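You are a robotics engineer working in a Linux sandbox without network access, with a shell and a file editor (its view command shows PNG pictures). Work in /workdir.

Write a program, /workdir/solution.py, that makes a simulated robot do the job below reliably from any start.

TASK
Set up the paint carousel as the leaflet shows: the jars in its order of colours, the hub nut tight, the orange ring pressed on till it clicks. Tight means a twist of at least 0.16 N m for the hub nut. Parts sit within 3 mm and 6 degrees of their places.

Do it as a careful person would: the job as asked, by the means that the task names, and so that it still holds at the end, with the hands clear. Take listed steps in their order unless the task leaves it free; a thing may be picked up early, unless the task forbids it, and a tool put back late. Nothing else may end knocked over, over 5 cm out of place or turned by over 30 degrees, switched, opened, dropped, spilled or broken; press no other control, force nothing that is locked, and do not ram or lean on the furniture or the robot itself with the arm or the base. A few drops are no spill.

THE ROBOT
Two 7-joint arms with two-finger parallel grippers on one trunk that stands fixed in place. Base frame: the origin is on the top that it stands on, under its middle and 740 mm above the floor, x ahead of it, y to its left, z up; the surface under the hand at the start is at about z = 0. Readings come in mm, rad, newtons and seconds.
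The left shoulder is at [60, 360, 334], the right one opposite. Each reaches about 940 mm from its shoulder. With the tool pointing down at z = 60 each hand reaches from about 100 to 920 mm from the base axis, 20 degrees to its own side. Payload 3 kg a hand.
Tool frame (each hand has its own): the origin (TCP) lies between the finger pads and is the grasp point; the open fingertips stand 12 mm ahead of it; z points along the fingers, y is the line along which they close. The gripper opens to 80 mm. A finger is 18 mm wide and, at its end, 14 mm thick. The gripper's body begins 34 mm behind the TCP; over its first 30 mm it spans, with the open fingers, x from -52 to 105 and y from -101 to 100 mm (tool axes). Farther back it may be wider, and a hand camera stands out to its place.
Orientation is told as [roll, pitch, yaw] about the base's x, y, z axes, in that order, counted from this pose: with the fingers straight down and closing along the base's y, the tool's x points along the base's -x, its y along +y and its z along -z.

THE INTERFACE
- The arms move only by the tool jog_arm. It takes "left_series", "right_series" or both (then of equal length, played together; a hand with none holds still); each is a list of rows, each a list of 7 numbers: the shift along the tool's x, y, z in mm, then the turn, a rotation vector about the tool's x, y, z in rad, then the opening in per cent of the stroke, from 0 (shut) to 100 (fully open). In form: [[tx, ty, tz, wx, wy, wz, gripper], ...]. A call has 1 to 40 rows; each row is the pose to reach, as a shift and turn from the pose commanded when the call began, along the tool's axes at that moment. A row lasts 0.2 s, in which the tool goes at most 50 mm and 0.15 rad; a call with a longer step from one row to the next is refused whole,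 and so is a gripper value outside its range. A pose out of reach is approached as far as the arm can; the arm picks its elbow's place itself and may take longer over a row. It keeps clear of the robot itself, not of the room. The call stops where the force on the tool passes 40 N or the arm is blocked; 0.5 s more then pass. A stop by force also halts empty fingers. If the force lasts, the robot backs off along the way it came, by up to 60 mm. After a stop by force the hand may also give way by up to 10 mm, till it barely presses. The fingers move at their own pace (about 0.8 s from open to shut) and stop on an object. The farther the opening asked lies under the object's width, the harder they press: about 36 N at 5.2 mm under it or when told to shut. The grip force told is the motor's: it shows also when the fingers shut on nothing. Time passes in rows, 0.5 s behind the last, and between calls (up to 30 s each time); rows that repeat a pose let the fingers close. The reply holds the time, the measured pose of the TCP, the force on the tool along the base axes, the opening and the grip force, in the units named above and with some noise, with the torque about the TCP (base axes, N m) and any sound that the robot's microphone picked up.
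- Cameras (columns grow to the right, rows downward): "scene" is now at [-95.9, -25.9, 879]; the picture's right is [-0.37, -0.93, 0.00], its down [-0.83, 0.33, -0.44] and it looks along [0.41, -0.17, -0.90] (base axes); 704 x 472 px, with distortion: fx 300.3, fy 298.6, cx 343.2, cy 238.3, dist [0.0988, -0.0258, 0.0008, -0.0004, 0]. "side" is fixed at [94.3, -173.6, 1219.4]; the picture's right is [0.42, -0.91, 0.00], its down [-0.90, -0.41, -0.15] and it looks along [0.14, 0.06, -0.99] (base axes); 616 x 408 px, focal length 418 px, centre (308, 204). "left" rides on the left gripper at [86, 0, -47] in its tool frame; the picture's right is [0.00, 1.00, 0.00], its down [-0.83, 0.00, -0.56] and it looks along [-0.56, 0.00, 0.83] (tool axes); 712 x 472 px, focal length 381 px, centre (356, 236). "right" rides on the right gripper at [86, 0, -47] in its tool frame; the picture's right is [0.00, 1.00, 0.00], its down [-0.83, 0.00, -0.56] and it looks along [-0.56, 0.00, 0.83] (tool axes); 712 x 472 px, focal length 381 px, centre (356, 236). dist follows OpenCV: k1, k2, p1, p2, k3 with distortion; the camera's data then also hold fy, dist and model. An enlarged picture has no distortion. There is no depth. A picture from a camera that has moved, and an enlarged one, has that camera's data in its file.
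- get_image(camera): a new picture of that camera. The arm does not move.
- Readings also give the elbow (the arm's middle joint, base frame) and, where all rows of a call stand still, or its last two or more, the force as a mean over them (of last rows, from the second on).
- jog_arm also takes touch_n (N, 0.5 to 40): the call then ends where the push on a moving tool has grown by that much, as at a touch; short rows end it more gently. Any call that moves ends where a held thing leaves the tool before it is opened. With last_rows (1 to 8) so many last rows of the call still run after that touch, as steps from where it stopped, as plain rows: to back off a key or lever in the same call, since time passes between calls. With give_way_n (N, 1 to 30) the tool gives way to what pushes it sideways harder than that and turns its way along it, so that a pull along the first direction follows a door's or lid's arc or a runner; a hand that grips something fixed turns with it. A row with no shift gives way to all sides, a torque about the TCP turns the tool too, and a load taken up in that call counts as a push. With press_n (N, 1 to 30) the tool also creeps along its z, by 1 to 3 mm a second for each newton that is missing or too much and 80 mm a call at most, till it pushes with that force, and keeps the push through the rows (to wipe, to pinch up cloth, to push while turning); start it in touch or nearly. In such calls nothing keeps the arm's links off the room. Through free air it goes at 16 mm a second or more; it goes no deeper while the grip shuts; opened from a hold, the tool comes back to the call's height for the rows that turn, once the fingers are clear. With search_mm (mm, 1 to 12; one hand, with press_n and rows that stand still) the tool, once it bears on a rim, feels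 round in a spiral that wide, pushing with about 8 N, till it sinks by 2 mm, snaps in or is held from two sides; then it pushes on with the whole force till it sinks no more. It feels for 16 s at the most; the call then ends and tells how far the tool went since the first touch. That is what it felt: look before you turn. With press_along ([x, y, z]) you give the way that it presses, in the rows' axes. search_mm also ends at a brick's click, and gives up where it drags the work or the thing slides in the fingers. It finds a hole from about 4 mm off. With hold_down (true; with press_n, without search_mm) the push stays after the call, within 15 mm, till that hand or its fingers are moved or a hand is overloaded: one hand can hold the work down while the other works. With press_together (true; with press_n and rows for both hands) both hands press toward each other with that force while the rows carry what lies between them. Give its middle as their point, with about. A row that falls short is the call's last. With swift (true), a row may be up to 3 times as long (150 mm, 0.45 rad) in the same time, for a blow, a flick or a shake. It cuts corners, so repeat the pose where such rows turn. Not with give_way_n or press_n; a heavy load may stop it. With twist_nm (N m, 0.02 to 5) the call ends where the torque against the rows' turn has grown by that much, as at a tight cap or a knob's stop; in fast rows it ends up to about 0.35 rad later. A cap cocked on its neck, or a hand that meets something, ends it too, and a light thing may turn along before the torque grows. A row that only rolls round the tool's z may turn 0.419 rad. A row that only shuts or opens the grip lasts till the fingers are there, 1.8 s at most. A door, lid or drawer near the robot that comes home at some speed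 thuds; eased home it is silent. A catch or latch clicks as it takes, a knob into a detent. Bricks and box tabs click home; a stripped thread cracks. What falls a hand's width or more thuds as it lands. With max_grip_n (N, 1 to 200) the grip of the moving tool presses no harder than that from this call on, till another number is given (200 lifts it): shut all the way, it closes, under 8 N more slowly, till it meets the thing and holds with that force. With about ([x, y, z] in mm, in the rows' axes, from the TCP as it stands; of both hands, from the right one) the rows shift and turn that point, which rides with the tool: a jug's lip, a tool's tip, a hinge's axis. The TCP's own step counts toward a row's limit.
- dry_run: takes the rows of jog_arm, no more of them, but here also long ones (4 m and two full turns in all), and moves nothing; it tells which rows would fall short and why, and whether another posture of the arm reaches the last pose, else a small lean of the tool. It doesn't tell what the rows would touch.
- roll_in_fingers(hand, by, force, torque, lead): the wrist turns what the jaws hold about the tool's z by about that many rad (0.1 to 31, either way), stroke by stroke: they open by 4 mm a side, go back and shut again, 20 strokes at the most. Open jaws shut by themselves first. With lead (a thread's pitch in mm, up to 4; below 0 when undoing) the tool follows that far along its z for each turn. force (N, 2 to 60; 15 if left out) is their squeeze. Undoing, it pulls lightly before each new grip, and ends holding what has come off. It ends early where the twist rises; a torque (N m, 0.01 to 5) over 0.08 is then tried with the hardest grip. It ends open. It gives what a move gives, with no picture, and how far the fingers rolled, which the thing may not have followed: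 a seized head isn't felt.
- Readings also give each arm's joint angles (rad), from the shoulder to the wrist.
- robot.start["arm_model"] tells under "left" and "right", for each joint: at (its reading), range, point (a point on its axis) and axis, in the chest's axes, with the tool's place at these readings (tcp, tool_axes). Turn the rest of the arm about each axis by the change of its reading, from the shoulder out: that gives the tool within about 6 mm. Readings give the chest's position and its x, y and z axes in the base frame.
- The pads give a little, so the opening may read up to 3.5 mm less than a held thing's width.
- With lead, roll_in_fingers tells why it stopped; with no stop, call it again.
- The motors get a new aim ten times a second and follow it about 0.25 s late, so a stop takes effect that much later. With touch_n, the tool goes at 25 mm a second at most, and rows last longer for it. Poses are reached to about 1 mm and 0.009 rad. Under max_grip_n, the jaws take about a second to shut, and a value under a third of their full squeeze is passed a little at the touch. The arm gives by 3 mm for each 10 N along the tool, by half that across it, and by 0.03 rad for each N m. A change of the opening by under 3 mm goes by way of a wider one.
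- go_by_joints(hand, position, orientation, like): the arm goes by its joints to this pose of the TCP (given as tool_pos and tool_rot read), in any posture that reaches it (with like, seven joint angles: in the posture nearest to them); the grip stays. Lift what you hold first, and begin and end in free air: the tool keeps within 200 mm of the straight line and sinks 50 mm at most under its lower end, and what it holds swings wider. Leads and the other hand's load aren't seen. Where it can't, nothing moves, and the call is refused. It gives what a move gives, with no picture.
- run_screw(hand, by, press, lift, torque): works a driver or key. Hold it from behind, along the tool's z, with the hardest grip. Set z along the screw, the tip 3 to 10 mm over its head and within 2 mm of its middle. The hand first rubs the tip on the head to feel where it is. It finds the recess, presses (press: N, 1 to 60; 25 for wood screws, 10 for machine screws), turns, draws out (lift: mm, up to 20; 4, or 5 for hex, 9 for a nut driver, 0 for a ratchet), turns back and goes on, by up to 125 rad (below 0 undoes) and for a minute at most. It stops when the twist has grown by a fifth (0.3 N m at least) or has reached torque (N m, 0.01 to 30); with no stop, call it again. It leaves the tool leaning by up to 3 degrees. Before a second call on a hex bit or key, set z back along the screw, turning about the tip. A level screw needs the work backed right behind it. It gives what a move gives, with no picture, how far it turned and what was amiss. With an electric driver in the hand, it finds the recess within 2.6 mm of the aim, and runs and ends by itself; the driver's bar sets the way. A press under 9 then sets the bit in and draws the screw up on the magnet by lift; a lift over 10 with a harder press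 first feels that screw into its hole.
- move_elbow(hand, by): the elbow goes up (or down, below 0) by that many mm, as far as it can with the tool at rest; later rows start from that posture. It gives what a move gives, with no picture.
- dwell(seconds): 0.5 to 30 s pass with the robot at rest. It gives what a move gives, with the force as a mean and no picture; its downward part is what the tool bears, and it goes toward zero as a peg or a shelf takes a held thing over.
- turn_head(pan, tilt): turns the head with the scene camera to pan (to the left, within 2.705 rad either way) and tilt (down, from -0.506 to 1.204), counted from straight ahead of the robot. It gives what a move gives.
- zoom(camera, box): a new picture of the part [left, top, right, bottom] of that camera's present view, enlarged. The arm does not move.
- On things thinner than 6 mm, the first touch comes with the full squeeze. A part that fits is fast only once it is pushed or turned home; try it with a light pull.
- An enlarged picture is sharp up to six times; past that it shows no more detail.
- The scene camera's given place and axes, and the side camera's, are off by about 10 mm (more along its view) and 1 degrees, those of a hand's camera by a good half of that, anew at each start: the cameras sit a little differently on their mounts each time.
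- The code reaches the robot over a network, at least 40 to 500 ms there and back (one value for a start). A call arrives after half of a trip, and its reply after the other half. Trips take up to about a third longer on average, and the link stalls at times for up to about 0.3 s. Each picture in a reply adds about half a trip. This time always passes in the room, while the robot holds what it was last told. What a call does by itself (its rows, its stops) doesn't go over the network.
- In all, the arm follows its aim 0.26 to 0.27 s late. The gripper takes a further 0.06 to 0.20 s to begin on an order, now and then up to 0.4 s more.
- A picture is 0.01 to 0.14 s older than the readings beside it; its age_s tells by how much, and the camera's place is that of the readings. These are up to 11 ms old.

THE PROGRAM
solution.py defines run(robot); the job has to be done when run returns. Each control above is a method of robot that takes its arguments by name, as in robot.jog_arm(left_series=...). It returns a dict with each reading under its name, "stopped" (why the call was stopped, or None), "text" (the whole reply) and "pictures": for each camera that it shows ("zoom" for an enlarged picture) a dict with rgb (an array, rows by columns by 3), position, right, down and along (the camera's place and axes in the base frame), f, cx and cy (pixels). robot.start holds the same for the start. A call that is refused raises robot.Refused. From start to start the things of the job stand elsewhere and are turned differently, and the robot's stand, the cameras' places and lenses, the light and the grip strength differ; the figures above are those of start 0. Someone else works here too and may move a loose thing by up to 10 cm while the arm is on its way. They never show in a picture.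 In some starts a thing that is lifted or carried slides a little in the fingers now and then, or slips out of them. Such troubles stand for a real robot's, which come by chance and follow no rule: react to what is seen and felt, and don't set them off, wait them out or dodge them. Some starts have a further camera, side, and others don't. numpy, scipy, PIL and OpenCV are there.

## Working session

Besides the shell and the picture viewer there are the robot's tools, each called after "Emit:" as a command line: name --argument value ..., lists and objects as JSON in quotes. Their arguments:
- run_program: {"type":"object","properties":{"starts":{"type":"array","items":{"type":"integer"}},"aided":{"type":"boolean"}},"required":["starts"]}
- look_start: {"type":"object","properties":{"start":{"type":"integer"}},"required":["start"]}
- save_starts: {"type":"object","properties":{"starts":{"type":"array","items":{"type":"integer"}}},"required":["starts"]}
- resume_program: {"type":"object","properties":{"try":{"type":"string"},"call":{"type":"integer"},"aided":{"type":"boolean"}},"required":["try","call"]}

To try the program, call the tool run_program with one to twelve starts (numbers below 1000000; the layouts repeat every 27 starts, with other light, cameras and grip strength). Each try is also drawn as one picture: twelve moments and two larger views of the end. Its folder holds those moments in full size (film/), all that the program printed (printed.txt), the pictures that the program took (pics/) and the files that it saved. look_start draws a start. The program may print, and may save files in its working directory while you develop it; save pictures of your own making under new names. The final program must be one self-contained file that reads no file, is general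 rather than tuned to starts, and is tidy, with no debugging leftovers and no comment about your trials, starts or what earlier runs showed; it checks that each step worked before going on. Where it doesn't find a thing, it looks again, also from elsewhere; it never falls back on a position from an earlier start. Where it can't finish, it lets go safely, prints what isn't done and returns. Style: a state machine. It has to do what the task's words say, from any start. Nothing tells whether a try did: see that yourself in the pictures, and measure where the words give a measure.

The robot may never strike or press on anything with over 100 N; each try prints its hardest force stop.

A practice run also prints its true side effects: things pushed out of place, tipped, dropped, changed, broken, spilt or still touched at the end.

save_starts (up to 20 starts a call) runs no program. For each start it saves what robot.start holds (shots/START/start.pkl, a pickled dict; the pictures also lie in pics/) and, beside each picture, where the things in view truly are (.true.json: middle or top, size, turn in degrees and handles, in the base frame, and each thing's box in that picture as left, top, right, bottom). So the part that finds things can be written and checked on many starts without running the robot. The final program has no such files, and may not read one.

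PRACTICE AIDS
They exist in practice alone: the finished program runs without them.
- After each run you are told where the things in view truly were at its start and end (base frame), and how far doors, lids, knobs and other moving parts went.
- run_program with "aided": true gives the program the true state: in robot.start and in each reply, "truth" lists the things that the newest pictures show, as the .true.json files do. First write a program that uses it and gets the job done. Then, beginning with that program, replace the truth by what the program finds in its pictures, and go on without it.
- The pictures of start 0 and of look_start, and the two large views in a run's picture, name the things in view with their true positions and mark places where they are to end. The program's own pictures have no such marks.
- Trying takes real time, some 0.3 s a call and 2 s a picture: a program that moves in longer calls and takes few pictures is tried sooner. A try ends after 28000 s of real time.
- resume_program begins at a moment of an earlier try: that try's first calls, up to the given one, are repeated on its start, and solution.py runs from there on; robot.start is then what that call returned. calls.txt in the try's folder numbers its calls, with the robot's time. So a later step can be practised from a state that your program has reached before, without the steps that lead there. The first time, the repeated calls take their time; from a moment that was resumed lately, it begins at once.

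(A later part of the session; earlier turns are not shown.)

```bash
cd /workdir && cat src/d_vision.py; cat src/f_arm.py
```

```text
# ---------------------------------------------------------------- pictures

CAMERA_PLACE = np.array([86.0, 0.0, -47.0])  # in the tool's frame
CAMERA_AIM = np.array([-0.5627, 0.0, 0.8267])
MOUNT_PLAY = np.array([12.0, 12.0, 30.0, 12.0, 12.0, 12.0])  # how freely a mount's fit may stray


def finger_shape(opening):
    """The two fingers in the tool's frame."""
    return Shape([Box((-x, side * (opening / 2 + inner), z0), (x, side * (opening / 2 + outer), z1))
                  for side in (-1, 1)
                  for x, inner, outer, z0, z1 in ((9, 0, 14.5, -6, 12), (10.5, 2, 21, -15, -6),
                                                  (10.5, 9, 26, -34, -15))])


class Lens:
    """What is learned about a hand's camera: how it sits on its mount, how it shows the table."""

    def __init__(self):
        self.mount = Pose([0, 0, 0])
        self.table = None


class View:
    """One picture of a hand's camera. Colours are `tones`: logarithms, relative to the table,
    of (green, red / green, blue / green)."""

    def __init__(self, picture, tool, opening, lens):
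        axes = np.array([picture["right"], picture["down"], picture["along"]], float).T
        self.nominal = Pose(tool.world(CAMERA_PLACE), Rotation.from_matrix(axes).as_matrix())
        self.tool, self.lens = tool, lens
        self.fingers = Body(finger_shape(opening), tool)
        self.focus, self.centre = picture["f"], np.array([picture["cx"], picture["cy"]]) - 0.5
        self.image = cv2.GaussianBlur(picture["rgb"].astype(np.float32), (0, 0), 0.7)
        self.size = np.array(self.image.shape[1::-1])
        self.clear = 1 - self.cover([self.fingers], 6)
        self.tones = self.measure_tones()
        chroma = norm(self.tones[..., 1:] / np.float32([0.06, 0.07]))
        self.table = np.clip(2 - chroma, 0, 1) * np.clip(5 + 5 * self.tones[..., 0], 0, 1)

    def measure_tones(self):
        red, green, blue = cv2.split(np.log(self.image + 6))
        tones = cv2.merge([green, red - green, blue - green])
        sample = tones[::4, ::4][self.clear[::4, ::4] > 0]
        if self.lens.table is None:
            self.lens.table = self.commonest_warm_tone(sample)
        like = sample[norm(sample[:, 1:] - self.lens.table[1:]) < 0.05]
        if len(like) > 0.03 * len(sample):
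            self.lens.table = np.float32([np.percentile(like[:, 0], 60), *self.lens.table[1:]])
        return tones - self.lens.table

    @staticmethod
    def commonest_warm_tone(sample):
        bright = sample[sample[:, 0] > np.percentile(sample[:, 0], 70) - 0.35]
        warmth = bright[:, 1] - bright[:, 2]
        guesses = bright[warmth >= np.percentile(warmth, 40)][::50]
        support = [(norm(bright[::5, 1:] - guess[1:]) < 0.03).sum() for guess in guesses]
        return np.median(bright[norm(bright[:, 1:] - guesses[np.argmax(support), 1:]) < 0.05], 0)

    @property
    def camera(self):
        return self.nominal * self.lens.mount

    def project(self, points):
        d = self.camera.local(points)
        return d[..., :2] / np.maximum(d[..., 2:], 1) * self.focus + self.centre

    def on_level(self, pixels, z):
        camera, pixels = self.camera, np.asarray(pixels, float)
        rays = np.concatenate([(pixels - self.centre) / self.focus, np.ones_like(pixels[..., :1])], -1)
        rays = rays @ camera.R.T
        return camera.p + rays * (z - camera.p[2]) / np.minimum(rays[..., 2:], -0.05)

    def scale(self, point):
        """Millimetres per pixel there."""
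        return max(self.camera.local(point)[2], 30) / self.focus

    def cover(self, bodies, grow=0):
        """A mask of the pixels that these bodies cover."""
        mask = np.zeros(self.size[::-1], np.uint8)
        for body in bodies:
            for solid in body.shape.solids:
                points = body.pose.world(solid.skin())
                points = points[self.camera.local(points)[:, 2] > 5]
                if len(points) > 2:
                    hull = cv2.convexHull(np.int32(np.round(self.project(points))))
                    cv2.fillConvexPoly(mask, hull, 1)
        return cv2.dilate(mask, np.ones((2 * grow + 1,) * 2, np.uint8)).astype(np.float32)

    @staticmethod
    def read(layer, pixels):
        grid = np.float32(pixels).reshape(-1, pixels.shape[-2], 2)
        values = cv2.remap(layer, grid, None, cv2.INTER_LINEAR)
        return values.reshape(pixels.shape[:-1] + layer.shape[2:])

    def shows(self, points, blockers=()):
        """Which points lie in the picture with nothing known in front of them."""
        pixels = self.project(points)
        seen = ((pixels > 4) & (pixels < self.size - 5)).all(1)
        for body in [self.fingers, *blockers]:
            seen &= ~body.hides(points, self.camera.p)
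        return seen

    def find_edges(self, points, tangents, reach, layer=None):
        """The nearest strong edge within `reach` pixels across each point of a curve:
        its pixel, its normal and whether there is one."""
        pixels = self.project(points)
        along = unit(self.project(points + 0.1 * tangents) - pixels)
        normals = along[:, ::-1] * [1, -1]
        offsets = np.arange(-reach - 1, reach + 1.01, 0.5)
        line = pixels[:, None] + offsets[:, None] * normals[:, None]
        layer = self.image if layer is None else 100 * layer
        profile = sum(self.read(layer, line + k * along[:, None]) for k in (-1.5, 0, 1.5)) / 3
        slope = norm((profile[:, 2:] - profile[:, :-2]).reshape(len(points), len(offsets) - 2, -1))
        offsets = offsets[1:-1]
        best = np.clip((slope * np.exp(-0.5 * (offsets / reach) ** 2)).argmax(1), 1, len(offsets) - 2)
        before, peak, after = (slope[np.arange(len(points)), best + k] for k in (-1, 0, 1))
        shift = 0.5 * (before - after) / np.minimum(before - 2 * peak + after, -1e-6)
        found = (peak >= before) & (peak >= after) & (peak > 4)
        return pixels + (offsets[best] + 0.5 * np.clip(shift, -1, 1))[:, None] * normals, normals, found


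Fit = namedtuple("Fit", "pose quality count")
SLIDE, SLIDE_AND_SPIN, IN_SPACE = (0, 1), (0, 1, 5), (0, 1, 2, 3, 4)


def nudged(pose, change, about):
    """The pose shifted by change[:3] and turned by change[3:] / 50 in the frame `about`."""
    turn = turned(about.R @ change[3:] / 50)
    return Pose(about.p + about.R @ change[:3] + turn @ (pose.p - about.p), turn @ pose.R)


def gather_edges(view, shape, pose, reach, blockers=(), layer=None):
    """Matches a shape's edges with the picture's; also tells how many were looked for."""
    points, tangents = shape.edges(pose.local(view.camera.p))
    seen = view.shows(pose.world(points), blockers)
    if seen.sum() < 8:
        return None
    points, scale = points[seen], view.scale(pose.world(points[seen].mean(0)))
    pixels, normals, found = view.find_edges(pose.world(points), tangents[seen] @ pose.R.T,
                                             max(2.0, reach / scale), layer)
    return view, points[found], pixels[found], normals[found], scale, len(points)


def edge_gaps(matches, pose):
    return np.concatenate([((view.project(pose.world(points)) - pixels) * normals).sum(1) * scale
                           for view, points, pixels, normals, scale, _ in matches])


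def softened(gaps, scale):
    """The gaps with the wild ones made harmless to a least-squares fit."""
    return np.sign(gaps) * scale * np.sqrt(np.log1p((gaps / scale) ** 2))


def edge_quality(matches, pose):
    limits = np.concatenate([np.full(len(m[1]), 0.45 + 0.6 * m[4]) for m in matches])
    count = sum(m[5] for m in matches)
    return Fit(pose, (np.abs(edge_gaps(matches, pose)) < limits).sum() / count, count)


def fit_pose(views, shape, pose, freedoms, reaches=(4, 2, 1), blockers=(), about=None):
    """Moves a shape along those freedoms (x, y, z, turns about them; in the frame `about`,
    else level at its middle) until its edges lie on the pictures' edges."""
    select = np.eye(6)[list(freedoms)]
    for reach in reaches:
        matches = [m for m in (gather_edges(v, shape, pose, reach, blockers) for v in views) if m]
        if not matches:
            return Fit(pose, 0.0, 0)
        frame, start = about or Pose(Body(shape, pose).middle), pose

        def gaps(x):
            return np.append(softened(edge_gaps(matches, nudged(start, x @ select, frame)), reach / 4), 0.05 * x)

        x = least_squares(gaps, np.zeros(len(select)), max_nfev=8).x
        pose = nudged(start, x @ select, frame)
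    return edge_quality(matches, pose)


def fit_mount(views, lens, base, blockers=()):
    """Fits a camera's mount and the base's pose together to that camera's pictures of the base."""
    plate = Shape([BASE.solids[0]])
    stages = [(plate, reach) for reach in (22, 14, 8)] + [(BASE, reach) for reach in (4, 3, 2, 1.5, 1, 1)]
    mount, spin = np.zeros(6), np.eye(6)[list(SLIDE_AND_SPIN)]
    for shape, reach in stages:
        start = base
        hiding = [Body(Shape(BASE.solids[1:]), base), *blockers] if shape is plate else blockers
        matches = [gather_edges(v, shape, base, reach, hiding, v.table if shape is plate else None)
                   for v in views]
        matches = [m for m in matches if m]
        if not matches:
            return Fit(base, 0.0, 0)

        def gaps(x):
            lens.mount = Pose(x[:3], turned(x[3:6] / 500))
            pose = nudged(start, x[6:] @ spin, Pose(start.p))
            return np.append(softened(edge_gaps(matches, pose), reach / 4), reach * x[:6] / MOUNT_PLAY)

        x = least_squares(gaps, np.append(mount, [0, 0, 0]), max_nfev=12).x
        gaps(x)
        mount, base = x[:6], nudged(start, x[6:] @ spin, Pose(start.p))
    return edge_quality(matches, base)

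# ---------------------------------------------------------------- the arms

class Trouble(Exception):
    """A step did not go as planned."""


def subdivided(path, step, turn=0.13):
    """The poses after the first of a path, at most `step` and `turn` apart."""
    poses = []
    for a, b in zip(path, path[1:]):
        rotation = rotvec_of(a.R.T @ b.R)
        count = int(max(norm(b.p - a.p) / step, norm(rotation) / turn)) + 1
        poses += [Pose(a.p + share * (b.p - a.p), a.R @ turned(share * rotation))
                  for share in np.arange(1, count + 1) / count]
    return poses


def offset(a, b):
    """How far apart two poses are: distance and angle."""
    return norm(a.p - b.p), norm(rotvec_of(a.R.T @ b.R))


def wrist_of(pose):
    return pose.world(-250 * UP)


def camera_pose(target, distance, yaw, pitch=0.0):
    """The tool's pose from which its camera looks at that point."""
    axes = tool_axes(0, pitch, yaw)
    return Pose(target - axes @ (distance * CAMERA_AIM + CAMERA_PLACE), axes)


class Arm:
    """One arm with its gripper and camera."""

    STROKE = 80.0
    WRIST_MIDDLE, WRIST_SPAN = -0.785, 2.86  # of the left arm; the right one is its mirror image

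    def __init__(self, robot, side):
        self.robot, self.side, self.reply = robot, side, robot.start
        self.sign = 1 if side == "left" else -1
        self.shoulder = np.array([60.0, 360.0 * self.sign, 0.0])
        self.rest = self.from_polar([484, 1.05 * self.sign, 410, 0, 0, 0])
        self.lens, self.aim, self.sounds = Lens(), self.STROKE, []
        self.balked = []  # places of the wrist that it fell short of

    def read(self, name):
        return np.array(self.reply[f"{self.side}_{name}"])

    @property
    def pose(self):
        return Pose(self.read("tool_pos"), tool_axes(*self.read("tool_rot")))

    @property
    def opening(self):
        return float(self.read("opening"))

    @property
    def free_turn(self):
        """How far the wrist can still turn clockwise."""
        return self.WRIST_SPAN + self.sign * (self.read("joint angles")[6] - self.WRIST_MIDDLE)

    def polar(self, pose):
        """Radius and azimuth about the shoulder, height, roll, pitch and the wrist's turn."""
        d, (roll, pitch, yaw) = pose.p - self.shoulder, tool_angles(pose.R)
        azimuth = bearing_of(d)
        return np.array([norm(d[:2]), azimuth, d[2], roll, pitch,
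                         wrap(yaw - azimuth, self.WRIST_MIDDLE * self.sign)])

    def from_polar(self, polar):
        radius, azimuth, z, roll, pitch, wrist = polar
        return Pose(self.shoulder + radius * heading(azimuth) + z * UP, tool_axes(roll, pitch, wrist + azimuth))

    def swing(self, stops):
        """A path round the shoulder, after the first of these poses; the wrist stays within its range."""
        path, polars = [], [self.polar(stop) for stop in stops]
        for a, b in zip(polars, polars[1:]):
            count = int(max(abs(b[1] - a[1]) / 0.4, abs(b[5] - a[5]) / 1.5)) + 1
            path += [self.from_polar(a + (b - a) * (k + 1) / count) for k in range(count)]
        return path

    def series(self, rows):
        return {f"{self.side}_series": [[*map(float, row), 100 * self.aim / self.STROKE] for row in rows]}

    def rows_through(self, poses):
        rows, turn, back = [], np.zeros(3), self.pose.inverse()
        for pose in poses:
            local = back * pose
            ways = rotvec_of(local.R) + 2 * np.pi * np.arange(-1, 2)[:, None] * unit(rotvec_of(local.R))
            turn = ways[norm(ways - turn).argmin()]
            rows.append([*local.p, *turn])
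        return rows

    def note(self, reply):
        self.reply = reply
        self.sounds += re.findall(r"heard: (.*)", reply["text"])
        return reply["stopped"]

    def jog(self, rows, **options):
        """Plays rows of shift and turn; returns why they stopped early, if they did."""
        try:
            return self.note(self.robot.jog_arm(**self.series(rows), **options))
        except self.robot.Refused as refusal:
            raise Trouble(f"the {self.side} arm refused to move: {refusal}") from refusal

    def rehearse(self, path):
        try:
            return self.robot.dry_run(**self.series(self.rows_through(path)))["text"]
        except self.robot.Refused:
            return "it would fall short"

    def can_follow(self, path):
        return "fall short" not in self.rehearse(path)

    def can_reach(self, pose):
        """Whether any posture reaches that pose."""
        verdict = self.rehearse([pose])
        return "fall short" not in verdict or "another posture of the arm reaches" in verdict

    def jump(self, pose):
        """Goes to a pose by the joints, into the posture with the elbow upright, if it can."""
        radius, azimuth, z, _, _, wrist = self.polar(pose)
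        shoulder, elbow = (radius - 470) / 370 - (z - 190) / 800, 2.45 - (radius - 470) / 245 - (z - 190) / 800
        like = [-azimuth * self.sign, shoulder, 0, elbow, 0, np.pi - shoulder - elbow, wrist * self.sign]
        try:
            self.note(self.robot.go_by_joints(hand=self.side, position=pose.p.tolist(), like=[float(q) for q in like],
                                              orientation=tool_angles(pose.R).tolist()))
        except self.robot.Refused:
            return False
        return offset(self.pose, pose)[0] < 10

    def follow(self, path, step=42.0, **options):
        """Moves along a path; returns why it stopped early, if it did."""
        while path:
            poses = subdivided([self.pose, *path], step)
            now, path = poses[:38], poses[38:]
            stopped = self.jog(self.rows_through(now + now[-1:]), **options)
            if stopped:
                return stopped
            distance, angle = offset(self.pose, now[-1])
            if distance > 12 or angle > 0.06:
                self.balked.append(wrist_of(now[-1]))
                raise Trouble(f"the {self.side} arm fell short of its aim")
        return None

    def go(self, path, step=42.0, **options):
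        stopped = self.follow(path, step, **options)
        if stopped:
            raise Trouble(f"the {self.side} arm was stopped: {stopped}")

    def lower(self, pose, back=UP):
        """Feels its way to a pose, in stages that take out the arm's error; tells how far short it ended."""
        for rise, step in ((30, 10.0), (13, 5.0), (0, 2.0)):
            stage = pose.shifted(rise * back)
            if (self.pose.p - stage.p) @ back > 1 and self.follow([stage], step, touch_n=4):
                break
        return (self.pose.p - pose.p) @ back

    def twist(self, angle, pitch=0.0, step=0.25, **options):
        """Turns clockwise about the tool's z, sinking as along a thread of that pitch."""
        angles = np.linspace(0, angle, int(abs(angle) / step) + 2)[1:]
        return self.jog([(0, 0, pitch * a / (2 * np.pi), 0, 0, a) for a in [*angles, angle, angle]], **options)

    def press(self, force, **options):
        """Pushes down with that force, on the spot."""
        if self.pose.R[2, 2] > -0.999:
            options["press_along"] = [float(v) for v in -UP @ self.pose.R]
        return self.jog([np.zeros(6)] * 8, press_n=force, **options)

    def open(self, width):
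        self.aim = min(width, self.STROKE)
        self.jog([np.zeros(6)])

    def shut(self, force):
        self.aim = 0.0
        self.jog([np.zeros(6)] * 2, max_grip_n=force)

    def look(self):
        picture = self.robot.get_image(camera=self.side)["pictures"][self.side]
        return View(picture, self.pose, self.opening, self.lens)

    def enlarge(self, view, point, span):
        """A closer picture of what the present view shows within `span` of a point."""
        half = np.minimum(span / view.scale(point) * view.size / view.size[1], view.size / 2)
        middle = np.clip(view.project(point), half, view.size - half)
        box = [int(v) for v in (*(middle - half), *(middle + half))]
        return View(self.robot.zoom(camera=self.side, box=box)["pictures"]["zoom"], view.tool, self.opening, self.lens)
```

```bash
cd /workdir && cat src/e_find.py
```

```text
# ---------------------------------------------------------------- finding things

class Grid:
    """A level grid over the part of the table that some views show (rows along x)."""

    def __init__(self, views, step):
        corners = np.concatenate([v.on_level(np.array([[0, 0], [0, 1], [1, 0], [1, 1]]) * v.size, 0)
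                                  for v in views])
        low = np.clip(corners.min(0)[:2], (-80, -900), (700, 700))
        high = np.clip(corners.max(0)[:2], low + 100, (860, 900))
        self.step, self.low = step, low
        self.xy = np.stack(np.meshgrid(*map(np.arange, low, high, (step, step)), indexing="ij"), -1)

    def points(self, z):
        return np.dstack([self.xy, np.full(self.xy.shape[:2], z)])

    def blend(self, views, z, layer):
        """The mean over the views of layer(view) at that height, scaled to -1..1; 0 if unseen."""
        total, weight = 0.0, 1e-3
        for view in views:
            pixels = view.project(self.points(z))
            seen = view.read(view.clear, pixels)
            total, weight = total + seen * (2 * view.read(np.float32(layer(view)), pixels) - 1), weight + seen
        return total / weight

    def mean_over(self, values, zone, reach, yaw):
        """At each cell, the mean of values over zone(x, y), turned by yaw and put on that cell."""
        steps = np.arange(-int(reach / self.step), int(reach / self.step) + 1) * self.step
        x, y = np.meshgrid(steps, steps, indexing="ij")
        kernel = np.float32(zone(np.cos(yaw) * x + np.sin(yaw) * y, np.cos(yaw) * y - np.sin(yaw) * x))
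        return cv2.filter2D(np.float32(values), -1, kernel / kernel.sum(), borderType=cv2.BORDER_CONSTANT)

    def best_match(self, pattern, reach, yaws, allowed=True):
        """The pose where the zones of a pattern [(values, zone)] all agree best, and how well."""
        best = -1.0, None
        for yaw in yaws:
            means = np.array([self.mean_over(values, zone, reach, yaw) for values, zone in pattern])
            score = np.where(allowed, (means.mean(0) + means.min(0)) / 2, -1)
            cell = np.unravel_index(score.argmax(), score.shape)
            if score[cell] > best[0]:
                best = score[cell], Pose([*self.xy[cell], 0], spun(yaw))
        return best

    def away_from(self, bodies, margin):
        points = self.points(3.0)
        return np.all([body.distance(points) > margin for body in bodies] or [True], 0)


def strip(x0, x1, y0, y1):
    return lambda x, y: (x >= x0) & (x <= x1) & (y >= y0) & (y <= y1)


def annulus(r0, r1):
    return lambda x, y: (np.hypot(x, y) >= r0) & (np.hypot(x, y) <= r1)


def without(zone, hole):
    return lambda x, y: zone(x, y) & ~hole(x, y)


def is_table(view):
    return view.table


def is_grey(view):
    """Neutral things are bluer than the tan table."""
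    return (norm(view.tones[..., 1:] - [-0.12, 0.25]) < 0.17) * (1 - view.table)


def is_dark(view):
    return (view.tones[..., 0] < -0.45) * is_grey(view)


def is_paper(view):
    return (view.tones[..., 0] > -1.0) * (1 - view.table)


def find_base(views):
    grid = Grid(views, 5.0)
    grey, table = grid.blend(views, 5, is_grey), grid.blend(views, 0, is_table)
    pattern = [(grey, strip(-70, 70, -210, -70)), (grey, strip(-70, 70, -70, 70)),
               (table, without(strip(-104, 104, -244, 104), strip(-84, 84, -224, 84))),
               (grid.blend(views, 45, is_dark), strip(-45, 45, -45, 45))]
    score, pose = grid.best_match(pattern, 270, np.arange(-np.pi, np.pi, np.pi / 30))
    return pose if score > 0.4 else None


def fitted_card(views, foot, width, height, lean):
    shape = Shape([Box((0, -width / 2, 0), (2, width / 2, height))],
                  bulk=[Box((0, -width / 2, -60), (140, width / 2, height))])
    guesses = [foot * Pose([0, y, 0], turned([0, lean, 0])) for y in range(-90, 91, 15)]
    fits = [fit_pose(views, shape, guess, SLIDE_AND_SPIN, (10, 4)) for guess in guesses]
    return Body(shape, max(fits, key=lambda fit: fit.quality).pose)


def find_cards(views, known):
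    """The cards, first by the line where each stands on the table."""
    grid, cards = Grid(views, 4.0), []
    paper, table = grid.blend(views, 0, is_paper), grid.blend(views, 0, is_table)
    for width, height, lean in CARDS:
        half, free = width / 2, grid.away_from(known + cards, 12)
        ends = without(strip(-10, 12, -half - 30, half + 30), strip(-20, 20, -half - 8, half + 8))
        pattern = [(table, strip(-24, -2, -half, half)), (table, ends),
                   (np.where(free, paper, -1), strip(2, 24, -half, half))]
        score, foot = grid.best_match(pattern, half + 40, np.arange(-0.8, 0.81, 0.04))
        if score > 0.3:
            cards.append(fitted_card(views, foot, width, height, lean))
    return cards


def tone_at(views, points, blockers=()):
    """The typical tone of these points in the views that show most of them, or None."""
    tones = []
    for view in views:
        seen = view.shows(points, blockers)
        if seen.mean() > 0.5:
            tones.append(np.median(view.read(view.tones, view.project(points[seen])), 0))
    return np.median(tones, 0) if tones else None


def red_dot_angle(views, centre):
    """Where the red dot of a level turntable lies, from the colours of its four dots."""
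    angles = np.arange(120) * np.pi / 60
    points = centre + norm(DOTS[0, :2]) * heading(angles) + 5 * UP
    contrast = np.zeros((120, 3))
    for view in views:
        seen = view.shows(points)
        if seen.sum() > 20:
            tones = view.read(view.tones, view.project(points[seen]))
            contrast[seen] += tones - np.median(tones, 0)
    dots = unit(np.array([TONES[colour] for colour in DOT_COLOURS]) - TONES["white"])
    score = sum(np.roll(contrast @ dot, -30 * k + near) for k, dot in enumerate(dots) for near in (-2, 0, 2))
    return angles[score.argmax()]


def find_turntable(views, known):
    grid = Grid(views, 4.0)
    pattern = [(grid.blend(views, 8, is_grey), annulus(25, 105)),
               (grid.blend(views, 3, is_table), annulus(122, 140)),
               (grid.blend(views, 32, is_dark), annulus(0, 18))]
    score, pose = grid.best_match(pattern, 145, [0.0], grid.away_from(known, 60))
    if score < 0.35:
        return None
    pose = fit_pose(views, Shape(TURNTABLE.solids), pose, SLIDE, (10, 5, 2)).pose
    fit = fit_pose(views, TURNTABLE, Pose(pose.p, spun(red_dot_angle(views, pose.p))), SLIDE_AND_SPIN, (2, 1.5, 1))
    return fit.pose if fit.quality > 0.3 else None


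# For each round kind of part: the circles (radius, height) that mark it from above,
# and where its colour is read (radii, height).
ROUND_KINDS = {
    "jar": ([(17.7, 42)], ((5, 9, 13), 42)),
    "cup": ([(26, 56)], ((20, 25), 56)),
    "ring": ([(30, 14), (16, 14)], ((21, 25), 14)),
    "bearing": ([(24, 12), (13, 12)], ((17, 20), 12)),
    "nut": ([(16, 18), (16, 18), (5, 18)], ((9, 12), 18)),
    "scrubber": ([(19.6, 4)], ((9, 13, 17), 6)),
}
MOST_DOUBT = 7.0


def kind_of(name):
    return "jar" if name in JARS else name


def face_points(name):
    """Points of a part's upper face, in its own frame."""
    if name == "sponge":
        return np.array([(x, y, 26.0) for x in (-18, -9, 0, 9, 18) for y in (-11, 0, 11)])
    radii, z = ROUND_KINDS[kind_of(name)][1]
    return joined(circle(r, z, count=12) for r in radii)[0]


class Slopes:
    """The directions of a picture's edges, laid on level planes."""

    def __init__(self, view, grid):
        self.view, self.grid, self.planes = view, grid, {}
        blur = 0.35 * grid.step / view.scale(view.on_level(view.centre, 20))
        self.image = cv2.GaussianBlur(np.sqrt(view.image), (0, 0), blur)

    def plane(self, z):
        if z not in self.planes:
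            pixels = self.view.project(self.grid.points(z))
            level = self.view.read(self.image, pixels)
            gx, gy = (cv2.Scharr(level, -1, *order) / 32 for order in ((0, 1), (1, 0)))
            xx, yy, xy = (cv2.transform(a * b, np.ones((1, 3))) for a, b in ((gx, gx), (gy, gy), (gx, gy)))
            weight = cv2.erode(self.view.read(self.view.clear, pixels), None) / (xx + yy + 0.08)
            self.planes[z] = (xx - yy) * weight, 2 * xy * weight
        return self.planes[z]

    def roundness(self, radius, z):
        """At each cell, how well the edges follow a circle around it at that height."""
        step = self.grid.step
        reach = int(radius / step + 3)
        x, y = np.mgrid[-reach:reach + 1, -reach:reach + 1] * step
        shell = np.exp(-0.5 * ((np.hypot(x, y) - radius) / (0.6 * step)) ** 2)
        shell, double = np.float32(shell / shell.sum()), np.float32(2 * np.arctan2(y, x))
        return sum(cv2.filter2D(values, -1, shell * wave(double))
                   for values, wave in zip(self.plane(z), (np.cos, np.sin)))


def peaks(grid, score, least, most, apart=8.0):
    """The places of the highest scores."""
    top, best = (score >= cv2.dilate(score, np.ones((9, 9), np.uint8))) & (score > least), []
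    for xy in grid.xy[top][np.argsort(-score[top])]:
        if len(best) < most and all(norm(xy - other) > apart for other in best):
            best.append(xy)
    return best


def sponge_guesses(view, known):
    grid, inside = Grid([view], 3.0), strip(-24, 24, -17, 17)
    like = grid.blend([view], 26, lambda view: tone_gap(view.tones, "sponge") < 1.7)
    pattern = [(like, inside), (0.5 - like / 2, without(strip(-31, 31, -24, 24), inside))]
    free = grid.away_from(known, 10)
    for _ in range(2):
        score, pose = grid.best_match(pattern, 40, np.arange(18) * np.pi / 18, free)
        if score < 0.3:
            return
        yield pose
        free = free & (norm(grid.xy - pose.p[:2]) > 35)


def guesses_in(view, kinds, known):
    """(kind, pose) of what may be a part in one picture."""
    grid = Grid([view], 1.8)
    slopes, free = Slopes(view, grid), grid.away_from(known, 10)
    for kind in kinds:
        if kind == "sponge":
            yield from ((kind, pose) for pose in sponge_guesses(view, known))
        else:
            score = np.mean([slopes.roundness(r, z) for r, z in ROUND_KINDS[kind][0]], 0)
            yield from ((kind, Pose([*xy, 0])) for xy in peaks(grid, score * free, 0.3, 16))


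def on_table(views, shape, pose):
    """The share of the ground around a standing part that looks like the table."""
    points, body = pose.world(circle(shape.radius + 9, 0, count=32)[0]), Body(shape, pose)
    values = [view.read(view.table, view.project(points))[view.shows(points, [body])] for view in views]
    return max([v.mean() for v in values if len(v) > 5], default=0.0)


def is_bare(views, spot, radius):
    """Whether some view shows nothing but table around that spot."""
    rings = np.array([spot + circle(share * radius, 0, count=24)[0] for share in (0.2, 0.6, 1)])
    return any(view.shows(rings[-1]).all() and view.read(view.table, view.project(rings)).mean(1).min() > 0.85
               for view in views)


def level_freedoms(name, pose):
    return SLIDE_AND_SPIN if name in LIKENESS or np.sin(pose.lean) > UPRIGHT else SLIDE


Sighting = namedtuple("Sighting", "kind pose quality tone")


def sightings(views, names, known):
    """What stands upright on the table, apart from the `known` bodies, and may be one of these parts."""
    found = []
    for view in views:
        for kind, guess in guesses_in(view, sorted({kind_of(name) for name in names}), known):
            kin = [name for name in names if kind_of(name) == kind]
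            tone = tone_at([view], guess.world(face_points(kin[0])), known)
            if (tone is None or min(tone_gap(tone, name) for name in kin) > 5
                    or any(s.kind == kind and s.quality > 0.5 and norm(s.pose.p - guess.p) < 5 for s in found)):
                continue
            shape, near = SHAPES[kin[0]], [body for body in known if body.distance(guess.p) < 150]
            fit = fit_pose(views, shape, guess, level_freedoms(kind, guess), (4, 3, 2), near)
            if fit.quality > 0.3 and on_table(views, shape, fit.pose) > 0.3:
                found.append(Sighting(kind, fit.pose, fit.quality, tone))
    return found


def named(found, names, believed):
    """Gives the sightings their names, each name and each spot once: {name: pose}."""
    spots = []
    for sighting in sorted(found, key=lambda s: -s.quality):
        spot = next((spot for spot in spots if norm(spot[0].pose.p - sighting.pose.p) < 30), None)
        spot.append(sighting) if spot else spots.append([sighting])

    def doubt(name, sighting):
        if sighting.kind != kind_of(name):
            return np.inf
        stayed = name in believed and norm(believed[name].p - sighting.pose.p) < 6
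        return tone_gap(sighting.tone, name) + 8 * (1 - sighting.quality) - 2 * stayed

    doubts = np.array([[min(MOST_DOUBT, *(doubt(name, s) for s in spot)) for spot in spots] for name in names])
    return {names[i]: min(spots[j], key=lambda s: doubt(names[i], s)).pose
            for i, j in zip(*linear_sum_assignment(doubts)) if doubts[i, j] < MOST_DOUBT}


# ---------------------------------------------------------------- finding a part that fell

def is_coloured_like(view, name):
    return np.clip(4 - tone_gap(view.tones, name, 0.4), 0, 1) * (1 - view.table)


def coloured_spots(views, name, known):
    """Middles of patches in a part's colour that are none of the `known` bodies, the best first."""
    grid, radius = Grid(views, 3.0), 0.7 * SHAPES[name].radius
    likeness = {view: is_coloured_like(view, name) * (1 - view.cover(known)) for view in views}
    heights, scores = np.arange(12, 135, 12), []
    for z in heights:
        like = grid.blend(views, z, likeness.get)
        scores.append(grid.mean_over(like, annulus(0, radius), 30, 0)
                      - grid.mean_over(like, annulus(40, 52), 55, 0) - z / 800)
    best = np.max(scores, 0)
    cells = [tuple(np.int32(np.round((xy - grid.low) / grid.step))) for xy in peaks(grid, best, 0.3, 4, 35.0)]
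    return [np.array([*grid.xy[cell], heights[np.argmax(scores, 0)[cell]]]) for cell in cells]


class Outlines:
    """The directions of a picture's edges, spread by a millimetre or two."""

    def __init__(self, view, point):
        self.view, pixel = view, 1 / view.scale(point)
        image = cv2.GaussianBlur(np.sqrt(view.image), (0, 0), 0.4 * pixel)
        gx, gy = (cv2.Scharr(image, -1, *order) * pixel / 32 for order in ((1, 0), (0, 1)))
        xx, yy, xy = (cv2.transform(a * b, np.ones((1, 3))) for a, b in ((gx, gx), (gy, gy), (gx, gy)))
        self.field = cv2.GaussianBlur(cv2.merge([xx - yy, 2 * xy]) / (xx + yy + 0.1)[..., None], (0, 0), pixel)

    def agreement(self, shape, pose, shifts, blockers):
        """For each shift of a shape, how well its edges run along the picture's."""
        view, (points, tangents) = self.view, shape.edges(pose.local(self.view.camera.p))
        points = pose.world(points)
        along = unit(view.project(points + 0.1 * tangents @ pose.R.T) - view.project(points))
        wanted = np.stack([along[:, 1] ** 2 - along[:, 0] ** 2, -2 * along[:, 0] * along[:, 1]], -1)
        seen = view.shows(points, blockers)
        found = view.read(self.field, view.project(points + shifts[:, None]))
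        return (found * wanted).sum(-1) @ seen / (seen.sum() + 10)


def orientations(name, leans):
    """The ways in which a part can be turned at each of these leans."""
    spins = (0, np.pi / 2) if name == "sponge" else (0,)
    return [spun(yaw) @ turned([0, lean, 0]) @ spun(spin) for lean in leans for spin in spins
            for yaw in np.arange(24 if np.sin(lean) > 0.01 or name == "sponge" else 1) * np.pi / 12
            if lean < 2 or name not in TWO_FACED]


def examine(views, name, spot, blockers):
    """The pose of a part whose middle is near that spot, at rest on the table or propped up on
    something; None if it is not there."""
    shape, outlines = SHAPES[name], [Outlines(view, spot) for view in views]
    level = np.array([(x, y, 0) for x in np.arange(-18, 19, 2) for y in np.arange(-18, 19, 2)])
    space = np.array(list(itertools.product(np.arange(-12, 13, 3), repeat=3)))
    rests = orientations(name, (0, 1.97) if name == "scrubber" else (0, np.pi / 2, np.pi))
    props = orientations(name, np.arange(7) * np.pi / 6)

    def best_placed(poses, shifts):
        scores = np.array([sum(o.agreement(shape, pose, shifts, blockers) for o in outlines) for pose in poses])
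        return [poses[k].shifted(shifts[scores[k].argmax()]) for k in np.argsort(-scores.max(1))[:5]]

    fits = [fit_pose(views, shape, pose, SLIDE_AND_SPIN, (3, 2, 1, 1), blockers)
            for pose in best_placed([resting(shape, spot, axes) for axes in rests], level)]
    if any(body.distance(spot) < shape.radius + 25 for body in blockers):
        for pose in best_placed([Pose(spot - shape.height / 2 * axes[:, 2], axes) for axes in props], space):
            middle = Pose(Body(shape, pose).middle, pose.R)
            fit = fit_pose(views, shape, pose, range(6 if name == "sponge" else 5), (4, 3, 2, 1, 1), blockers, middle)
            fits.append(fit._replace(quality=fit.quality - 0.1))
    print("   examine", [(round(f.pose.lean, 2), round(f.pose.R[2,1], 1), round(bearing_of(f.pose.R[:, 2]), 2), round(f.quality, 2)) for f in fits])  # dev
    best = max(fits, key=lambda fit: fit.quality)
    covers = [view.cover([Body(shape, best.pose)]) for view in views]
    share = max((is_coloured_like(view, name) * cover).sum() / (cover.sum() + 1) for view, cover in zip(views, covers))
    print("   best", Body(shape, best.pose).middle, best.pose.R[:, 2], "q %.2f share %.2f" % (best.quality, share))  # dev
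    return best.pose if best.quality > 0.3 and share > 0.2 else None
```

```bash
cd /workdir && cat src/g_room.py
```

```text
# ---------------------------------------------------------------- the room

HAND = Shape([Box((-20, -102, -110), (20, 102, -34)), Box((-53, -18, -82), (-20, 18, -45)),
              Box((20, -15, -83), (112, 15, -44)), Box((-25, -103, -155), (25, 103, -113)),
              Cylinder(50, -215, -108), Cylinder(70, -370, -215)])
MAST = Shape([Cylinder(50, 0, 30), Box((-40, -25, 30), (72, 25, 104)),
              Cylinder(22, 104, 200, (-16, 0)), Cylinder(24, 200, 320, (-36, 0))])
ARM_FOOT = Shape([Box((-160, -98, 0), (5, 98, 20)), Cylinder(78, 0, 400)])
ROBOT = [Body(MAST, Pose([0, 0, 0]))] + [Body(ARM_FOOT, Pose([60, y, 0])) for y in (-360, 360)]

TRAVEL_HEIGHT = 185.0  # of the tool; what it holds then passes over the shaft and the jars
HOVER = 62.0  # over a grasp or a release, where the camera checks it


def hand_points(opening):
    return np.concatenate([finger_shape(min(opening, Arm.STROKE)).skin, HAND.skin])


def clearance(path, points, bodies, enough=25.0):
    """How near these points of the tool come to the bodies along a path, up to `enough`."""
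    swept = np.concatenate([pose.world(points) for pose in path[:1] + subdivided(path, 22.0, 0.2)])
    gap = enough if swept[:, 2].min() > 1.5 else 0.0
    for body in bodies:
        reach = np.hypot(body.shape.radius, body.shape.height / 2) + gap
        near = swept[norm(swept - body.middle) < reach]
        if len(near):
            gap = min(gap, body.distance(near).min())
    return gap


class Room:
    """Where things are believed to be, and which parts are mounted."""

    def __init__(self):
        self.base, self.cards, self.parts, self.mounted = None, [], {}, set()
        self.shunned = []  # spots on the table that proved not to be free

    def fixed(self):
        return self.bodies(but=STEPS)

    def body(self, name):
        return Body(SHAPES[name], self.parts[name])

    def things(self, but=()):
        """All that stands on the table."""
        base = [Body(BASE, self.base)] if self.base else []
        return base + self.cards + [self.body(name) for name in self.parts if name not in but]

    def bodies(self, but=()):
        return ROBOT + self.things(but)

    def waiting(self):
        return [name for name in STEPS if name not in self.mounted]

    def place_of(self, name):
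        """Where the leaflet wants a part; the jars go by the turntable as it sits."""
        if name not in JARS:
            return self.base * PLACES[name]
        index = JARS.index(name)
        turntable = self.parts["turntable"] if "turntable" in self.mounted else self.place_of("turntable")
        return turntable * Pose(SOCKETS[index], spun(index * np.pi / 6))

    def carousel(self):
        """The shape of the turntable with the jars that it holds."""
        jars = [Cylinder(17.4, 16, 46.5, SOCKETS[JARS.index(name)], face=True) for name in JARS if name in self.mounted]
        return Shape(TURNTABLE.solids + jars, TURNTABLE.marks)

    def turn_carousel(self, pose):
        self.parts["turntable"] = pose
        self.parts.update({name: self.place_of(name) for name in JARS if name in self.mounted})

    def will_be_covered(self, name, arms):
        """Whether the carousel will be in the way of the hands when this part's turn comes."""
        part, turn = self.body(name), STEPS.index(name)
        distance = norm(part.pose.p - self.base.p)
        if distance > 240 or distance < TURNTABLE.radius + part.shape.radius + 6:
            return distance <= 240
        bodies = ([Body(SHAPES[other], self.place_of(other)) for other in STEPS[:turn]]
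                  + self.bodies(but=STEPS[:turn + 1]))
        hand = hand_points(GRIPS[kind_of(name)].wide)
        return not any(cost < 9 for arm in arms
                       for cost, _ in rated(arm, grasps(name, part.pose, 0.0), hand, bodies))

    def release_of(self, name):
        """The part where the hand lets it go, and the bodies beside it there."""
        part = Body(SHAPES[name], self.place_of(name).shifted(DROPS.get(name, 0) * UP))
        return part.pose, apart_from(part, self.bodies(but=[name]))

    def is_crowded(self, name):
        """Whether a hand has no room at a part's place."""
        (pose, beside), hand = self.release_of(name), hand_points(GRIPS[kind_of(name)].loose)
        return all(clearance([put], hand, beside) <= 3 for put in grasps(name, pose, 0.0))

    def nearest_loose(self, point, but):
        """The small loose part that is nearest to a point, if one is near enough to hinder a hand."""
        distances = {name: self.body(name).distance(point) for name in self.waiting()
                     if name in self.parts and name not in (*but, "turntable")}
        return min((name for name in distances if distances[name] < 170), key=distances.get, default=None)

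    def free_spots(self, name, arm, arms, views):
        """Bare places on the table where `arm` can set a part down and it is easily taken up again."""
        radius, place = SHAPES[name].radius, self.place_of(name).p
        spots = np.array([(x, y, 0.0) for x in range(120, 600, 20) for y in range(-660, 661, 20)])
        room = np.min([body.distance(spots + 4 * UP) for body in self.bodies(but=[name])], 0) - radius
        tall = np.min([body.distance(spots + 60 * UP) for body in ROBOT + self.cards], 0)
        free = ((room > 34) & (tall > 75) & (norm(spots - self.base.p) > 165 + radius)
                & np.all([norm(spots - spot) > 60 for spot in (self.parts[name].p, *self.shunned)], 0))
        able = [other for other in arms if can_release(other, place)]
        costs = [reach_cost(arm, spot) + min(reach_cost(a, spot) + reach_cost(a, place) for a in able)
                 + 60 / gap + norm(spot - place) / 500 for spot, gap in zip(spots[free], np.minimum(room[free], 70))]
        best = []
        for spot in spots[free][np.argsort(costs)]:
            if len(best) < 4 and all(norm(spot - other) > 70 for other in best) and is_bare(views, spot, radius + 28):
                best.append(spot)
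        return best


# ---------------------------------------------------------------- planning

TILTS = (0.0, 0.3, -0.15, 0.6, -0.3, 0.9, -0.48, 1.1)  # of the tool, its camera's side up

# From the travel height down to the grasp; from that height to over the release; the part's pose at the end.
Move = namedtuple("Move", "ladder route goal")


def ladders(arm, pose, back):
    """Ways down to a pose from the travel height: straight, from farther out, from ahead."""
    hover = pose.shifted(HOVER * back)
    top = hover.at_height(max(TRAVEL_HEIGHT, hover.p[2] + 1))
    outward = unit((pose.p - arm.shoulder) * [1, 1, 0])
    return [[top.shifted(shift), hover, pose] for shift in (0 * UP, 90 * outward, 100 * LEVEL[0])]


def routes(arm, start, end):
    """The stops between two poses at the travel height or over it: direct, or turning in the open."""
    a, b = arm.polar(start), arm.polar(end)
    azimuth = arm.sign * np.clip(arm.sign * (a[1] + b[1]) / 2, -0.7, 0.9)
    return [end], [arm.from_polar([460, azimuth, max(a[2], b[2], 230), *pose[3:]]) for pose in (a, b)] + [end]


def find_route(arm, before, put, points, bodies):
    """A clear route to over `put` that the arm can go, with its way down, after the path `before`."""
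    start = before[-1] if before else arm.pose
    for top, hover, _ in ladders(arm, put, UP):
        for stops in routes(arm, start, top):
            route = arm.swing([start] + stops) + [hover]
            if clearance([start] + route, points, bodies) > 5 and arm.can_follow(before + route + [put]):
                return route
    return None


def reach_cost(arm, wrist):
    """How ill it suits the arm to have its wrist over that point."""
    radius, inward = norm((wrist - arm.shoulder)[:2]), -arm.sign * bearing_of(wrist - arm.shoulder)
    if not 215 < radius < 900:
        return np.inf
    return max(340 - radius, 0) / 20 + max(radius - 650, 0) / 80 + 4 * max(inward - 1.15, 0)


def can_release(arm, wrist):
    """Near its own shoulder a loaded arm runs into the robot's body."""
    return norm((wrist - arm.shoulder)[:2]) > 305


def awkwardness(arm, pose):
    """How far from its ease a pose takes the arm; infinite where it is not worth asking."""
    radius, _, _, _, pitch, wrist = arm.polar(pose)
    twist = abs(wrist - Arm.WRIST_MIDDLE * arm.sign)
    if radius > 930 or any(norm(wrist_of(pose) - place) < 30 for place in arm.balked):
        return np.inf
    return reach_cost(arm, wrist_of(pose)) + 4 * max(twist - 2.3, 0) + 0.15 * twist + 3 * abs(pitch)


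def grip_of(name, pose):
    return SPONGE_LENGTHWISE if name == "sponge" and abs(pose.R[2, 1]) > 0.7 else GRIPS[kind_of(name)]


def grasps(name, pose, tilt):
    """Poses of the tool that hold a part across its axis, however it rests."""
    along, height = GRIPS[kind_of(name)].height, SHAPES[name].height
    point = pose.world((height - along if pose.lean > HEAD_DOWN else min(along, height + 5 * pose.R[2, 2])) * UP)
    point[2] = max(point[2], 2.5 + 12 * np.cos(tilt) + 9 * abs(np.sin(tilt)))
    if np.sin(pose.lean) > UPRIGHT:
        yaw, count = bearing_of(pose.R[:, 2]), 2
    else:
        yaw, count = pose.yaw, 2 if name == "sponge" else 24
    return [Pose(point, tool_axes(0, tilt, yaw + k * 2 * np.pi / count)) for k in range(count)]


def held_in(tool, pose):
    """A part's pose in the tool's frame, once the fingers have centred and squared it."""
    held, across = tool.inverse() * pose, np.array([1, 0, 1])
    squaring = turned(np.cross(held.R[:, 2], unit(held.R[:, 2] * across)))
    return Pose(squaring @ held.p * across, squaring @ held.R)


def set_downs(part, spots, held):
    """Poses of the tool that set a part on these spots: upright, or on its side if it was head down.
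    Where the hand would meet the table, the part is left to tip or sink the last bit."""
    slant, hand = np.arctan2(-held.R[0, 2], -held.R[2, 2]), hand_points(Arm.STROKE)
    pitch = np.sign(slant) * np.pi / 2 * (part.pose.lean > HEAD_DOWN) - slant
    for gap, tip in itertools.product((0, 3), np.linspace(0, 0.22, 12)):
        axes = tool_axes(0, pitch - np.sign(pitch) * tip, 0) @ held.R
        put = resting(part.shape, 0 * UP, axes).shifted(gap * UP) * held.inverse()
        if put.world(hand)[:, 2].min() > 2:
            return [pose * put for spot in spots for pose in turns_of(Pose(spot), 12)]
    return []


def rated(arm, poses, points, bodies, back=None):
    """(cost, pose) of those poses that the hand can come to, the best first."""
    options = []
    for pose in poses:
        cost = awkwardness(arm, pose)
        if cost < np.inf:
            gap = clearance([pose, pose.shifted(HOVER * (-pose.R[:, 2] if back is None else back))], points, bodies)
            if gap > 3:
                options.append((cost + 40 / gap, pose))
    return sorted(options, key=lambda option: option[0])


def turns_of(pose, count):
    return [pose * Pose([0, 0, 0], spun(k * 2 * np.pi / count)) for k in range(count)]


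def apart_from(body, others):
    """The other bodies, but for those that this one rests on."""
    return [other for other in others if other.distance(body.skin()).min() > 4]


class Planner:
    """Finds how one arm takes a part from where it is to its place, or else to one of some spots."""

    def __init__(self, arm, room, name, spots=None):
        self.arm, self.name, self.part, self.spots = arm, name, room.body(name), spots
        self.others, grip = room.bodies(but=[name]), grip_of(name, self.part.pose)
        self.place, self.beside = room.release_of(name) if spots is None else (None, self.others)
        self.open_hand, self.loose_hand = hand_points(grip.wide), hand_points(grip.loose)
        self.releases, self.reachable = {}, {}

    def can_reach(self, pose):
        key = tuple(np.round(np.append(pose.p / 4, 20 * pose.R[:2])))
        if key not in self.reachable:
            self.reachable[key] = self.arm.can_reach(pose)
        return self.reachable[key]

    def rate_releases(self, held):
        if self.spots is None:
            poses = [goal * held.inverse() for goal in turns_of(self.place, LIKENESS.get(self.name, 24))]
        else:
            poses = set_downs(self.part, self.spots, held)
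        poses = [pose for pose in poses if can_release(self.arm, wrist_of(pose))]
        return rated(self.arm, poses, self.loose_hand, self.beside, UP)

    def puts(self, pick, held):
        """(cost, the tool's pose) of the releases that go with a grasp, the best first."""
        turn_matters = self.name in LIKENESS and self.spots is None
        key = tuple(np.round(np.append(held.p, 50 * (held.R if turn_matters else held.R[:, 2]))))
        if key not in self.releases:
            self.releases[key] = self.rate_releases(held)
        options, arm = [], self.arm
        for cost, put in self.releases[key]:
            wrist = arm.polar(put)[5]
            if self.name == "nut" and self.spots is None:  # its first turn onto the thread has to be a long one
                cost += 2 * max(Arm.WRIST_MIDDLE * arm.sign + 1.8 - wrist, 0)
            options.append((cost + 0.15 * abs(wrist - arm.polar(pick)[5]), put))
        return sorted(options, key=lambda option: option[0])

    def picks(self, tilt):
        """(cost, grasp, its releases), the best first."""
        options = []
        for cost, pick in rated(self.arm, grasps(self.name, self.part.pose, tilt), self.open_hand, self.others):
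            if self.part.distance(pick.world(HAND.skin)).min() > 2:
                puts = self.puts(pick, held_in(pick, self.part.pose))
                options += [(cost + puts[0][0], pick, puts)] if puts else []
        return sorted(options, key=lambda option: option[0])

    def route_for(self, before, held, puts):
        """A route to one of the best releases and the part's pose there, or None."""
        load = np.concatenate([self.loose_hand, held.world(self.part.shape.skin)])
        for put in itertools.islice((put for _, put in puts[:12] if self.can_reach(put)), 3):
            route = find_route(self.arm, before, put, load, self.others)
            if route:
                return route, put * held
        return None

    def search(self, picks, travel, visits=4):
        """Takes the hand over a grasp from which the whole move can be made, and returns that move."""
        for _, pick, puts in picks:
            if not (self.can_reach(pick) and any(self.can_reach(put) for _, put in puts[:12])):
                continue
            held, back = held_in(pick, self.part.pose), -pick.R[:, 2]
            for top, hover, _ in ladders(self.arm, pick, back):
                lift = [pick.shifted(8 * back), hover, top]
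                if (clearance([hover, top], self.open_hand, self.others) > 5
                        and clearance(lift, held.world(self.part.shape.skin), apart_from(self.part, self.others)) > 2
                        and self.can_reach(top) and travel(top) and self.arm.can_follow([hover, pick])):
                    found = self.route_for([hover, pick, hover, top], held, puts)
                    if found:
                        return Move([top, hover, pick], *found)
                    break
            visits -= 1
            if not visits:
                break
        return None
```

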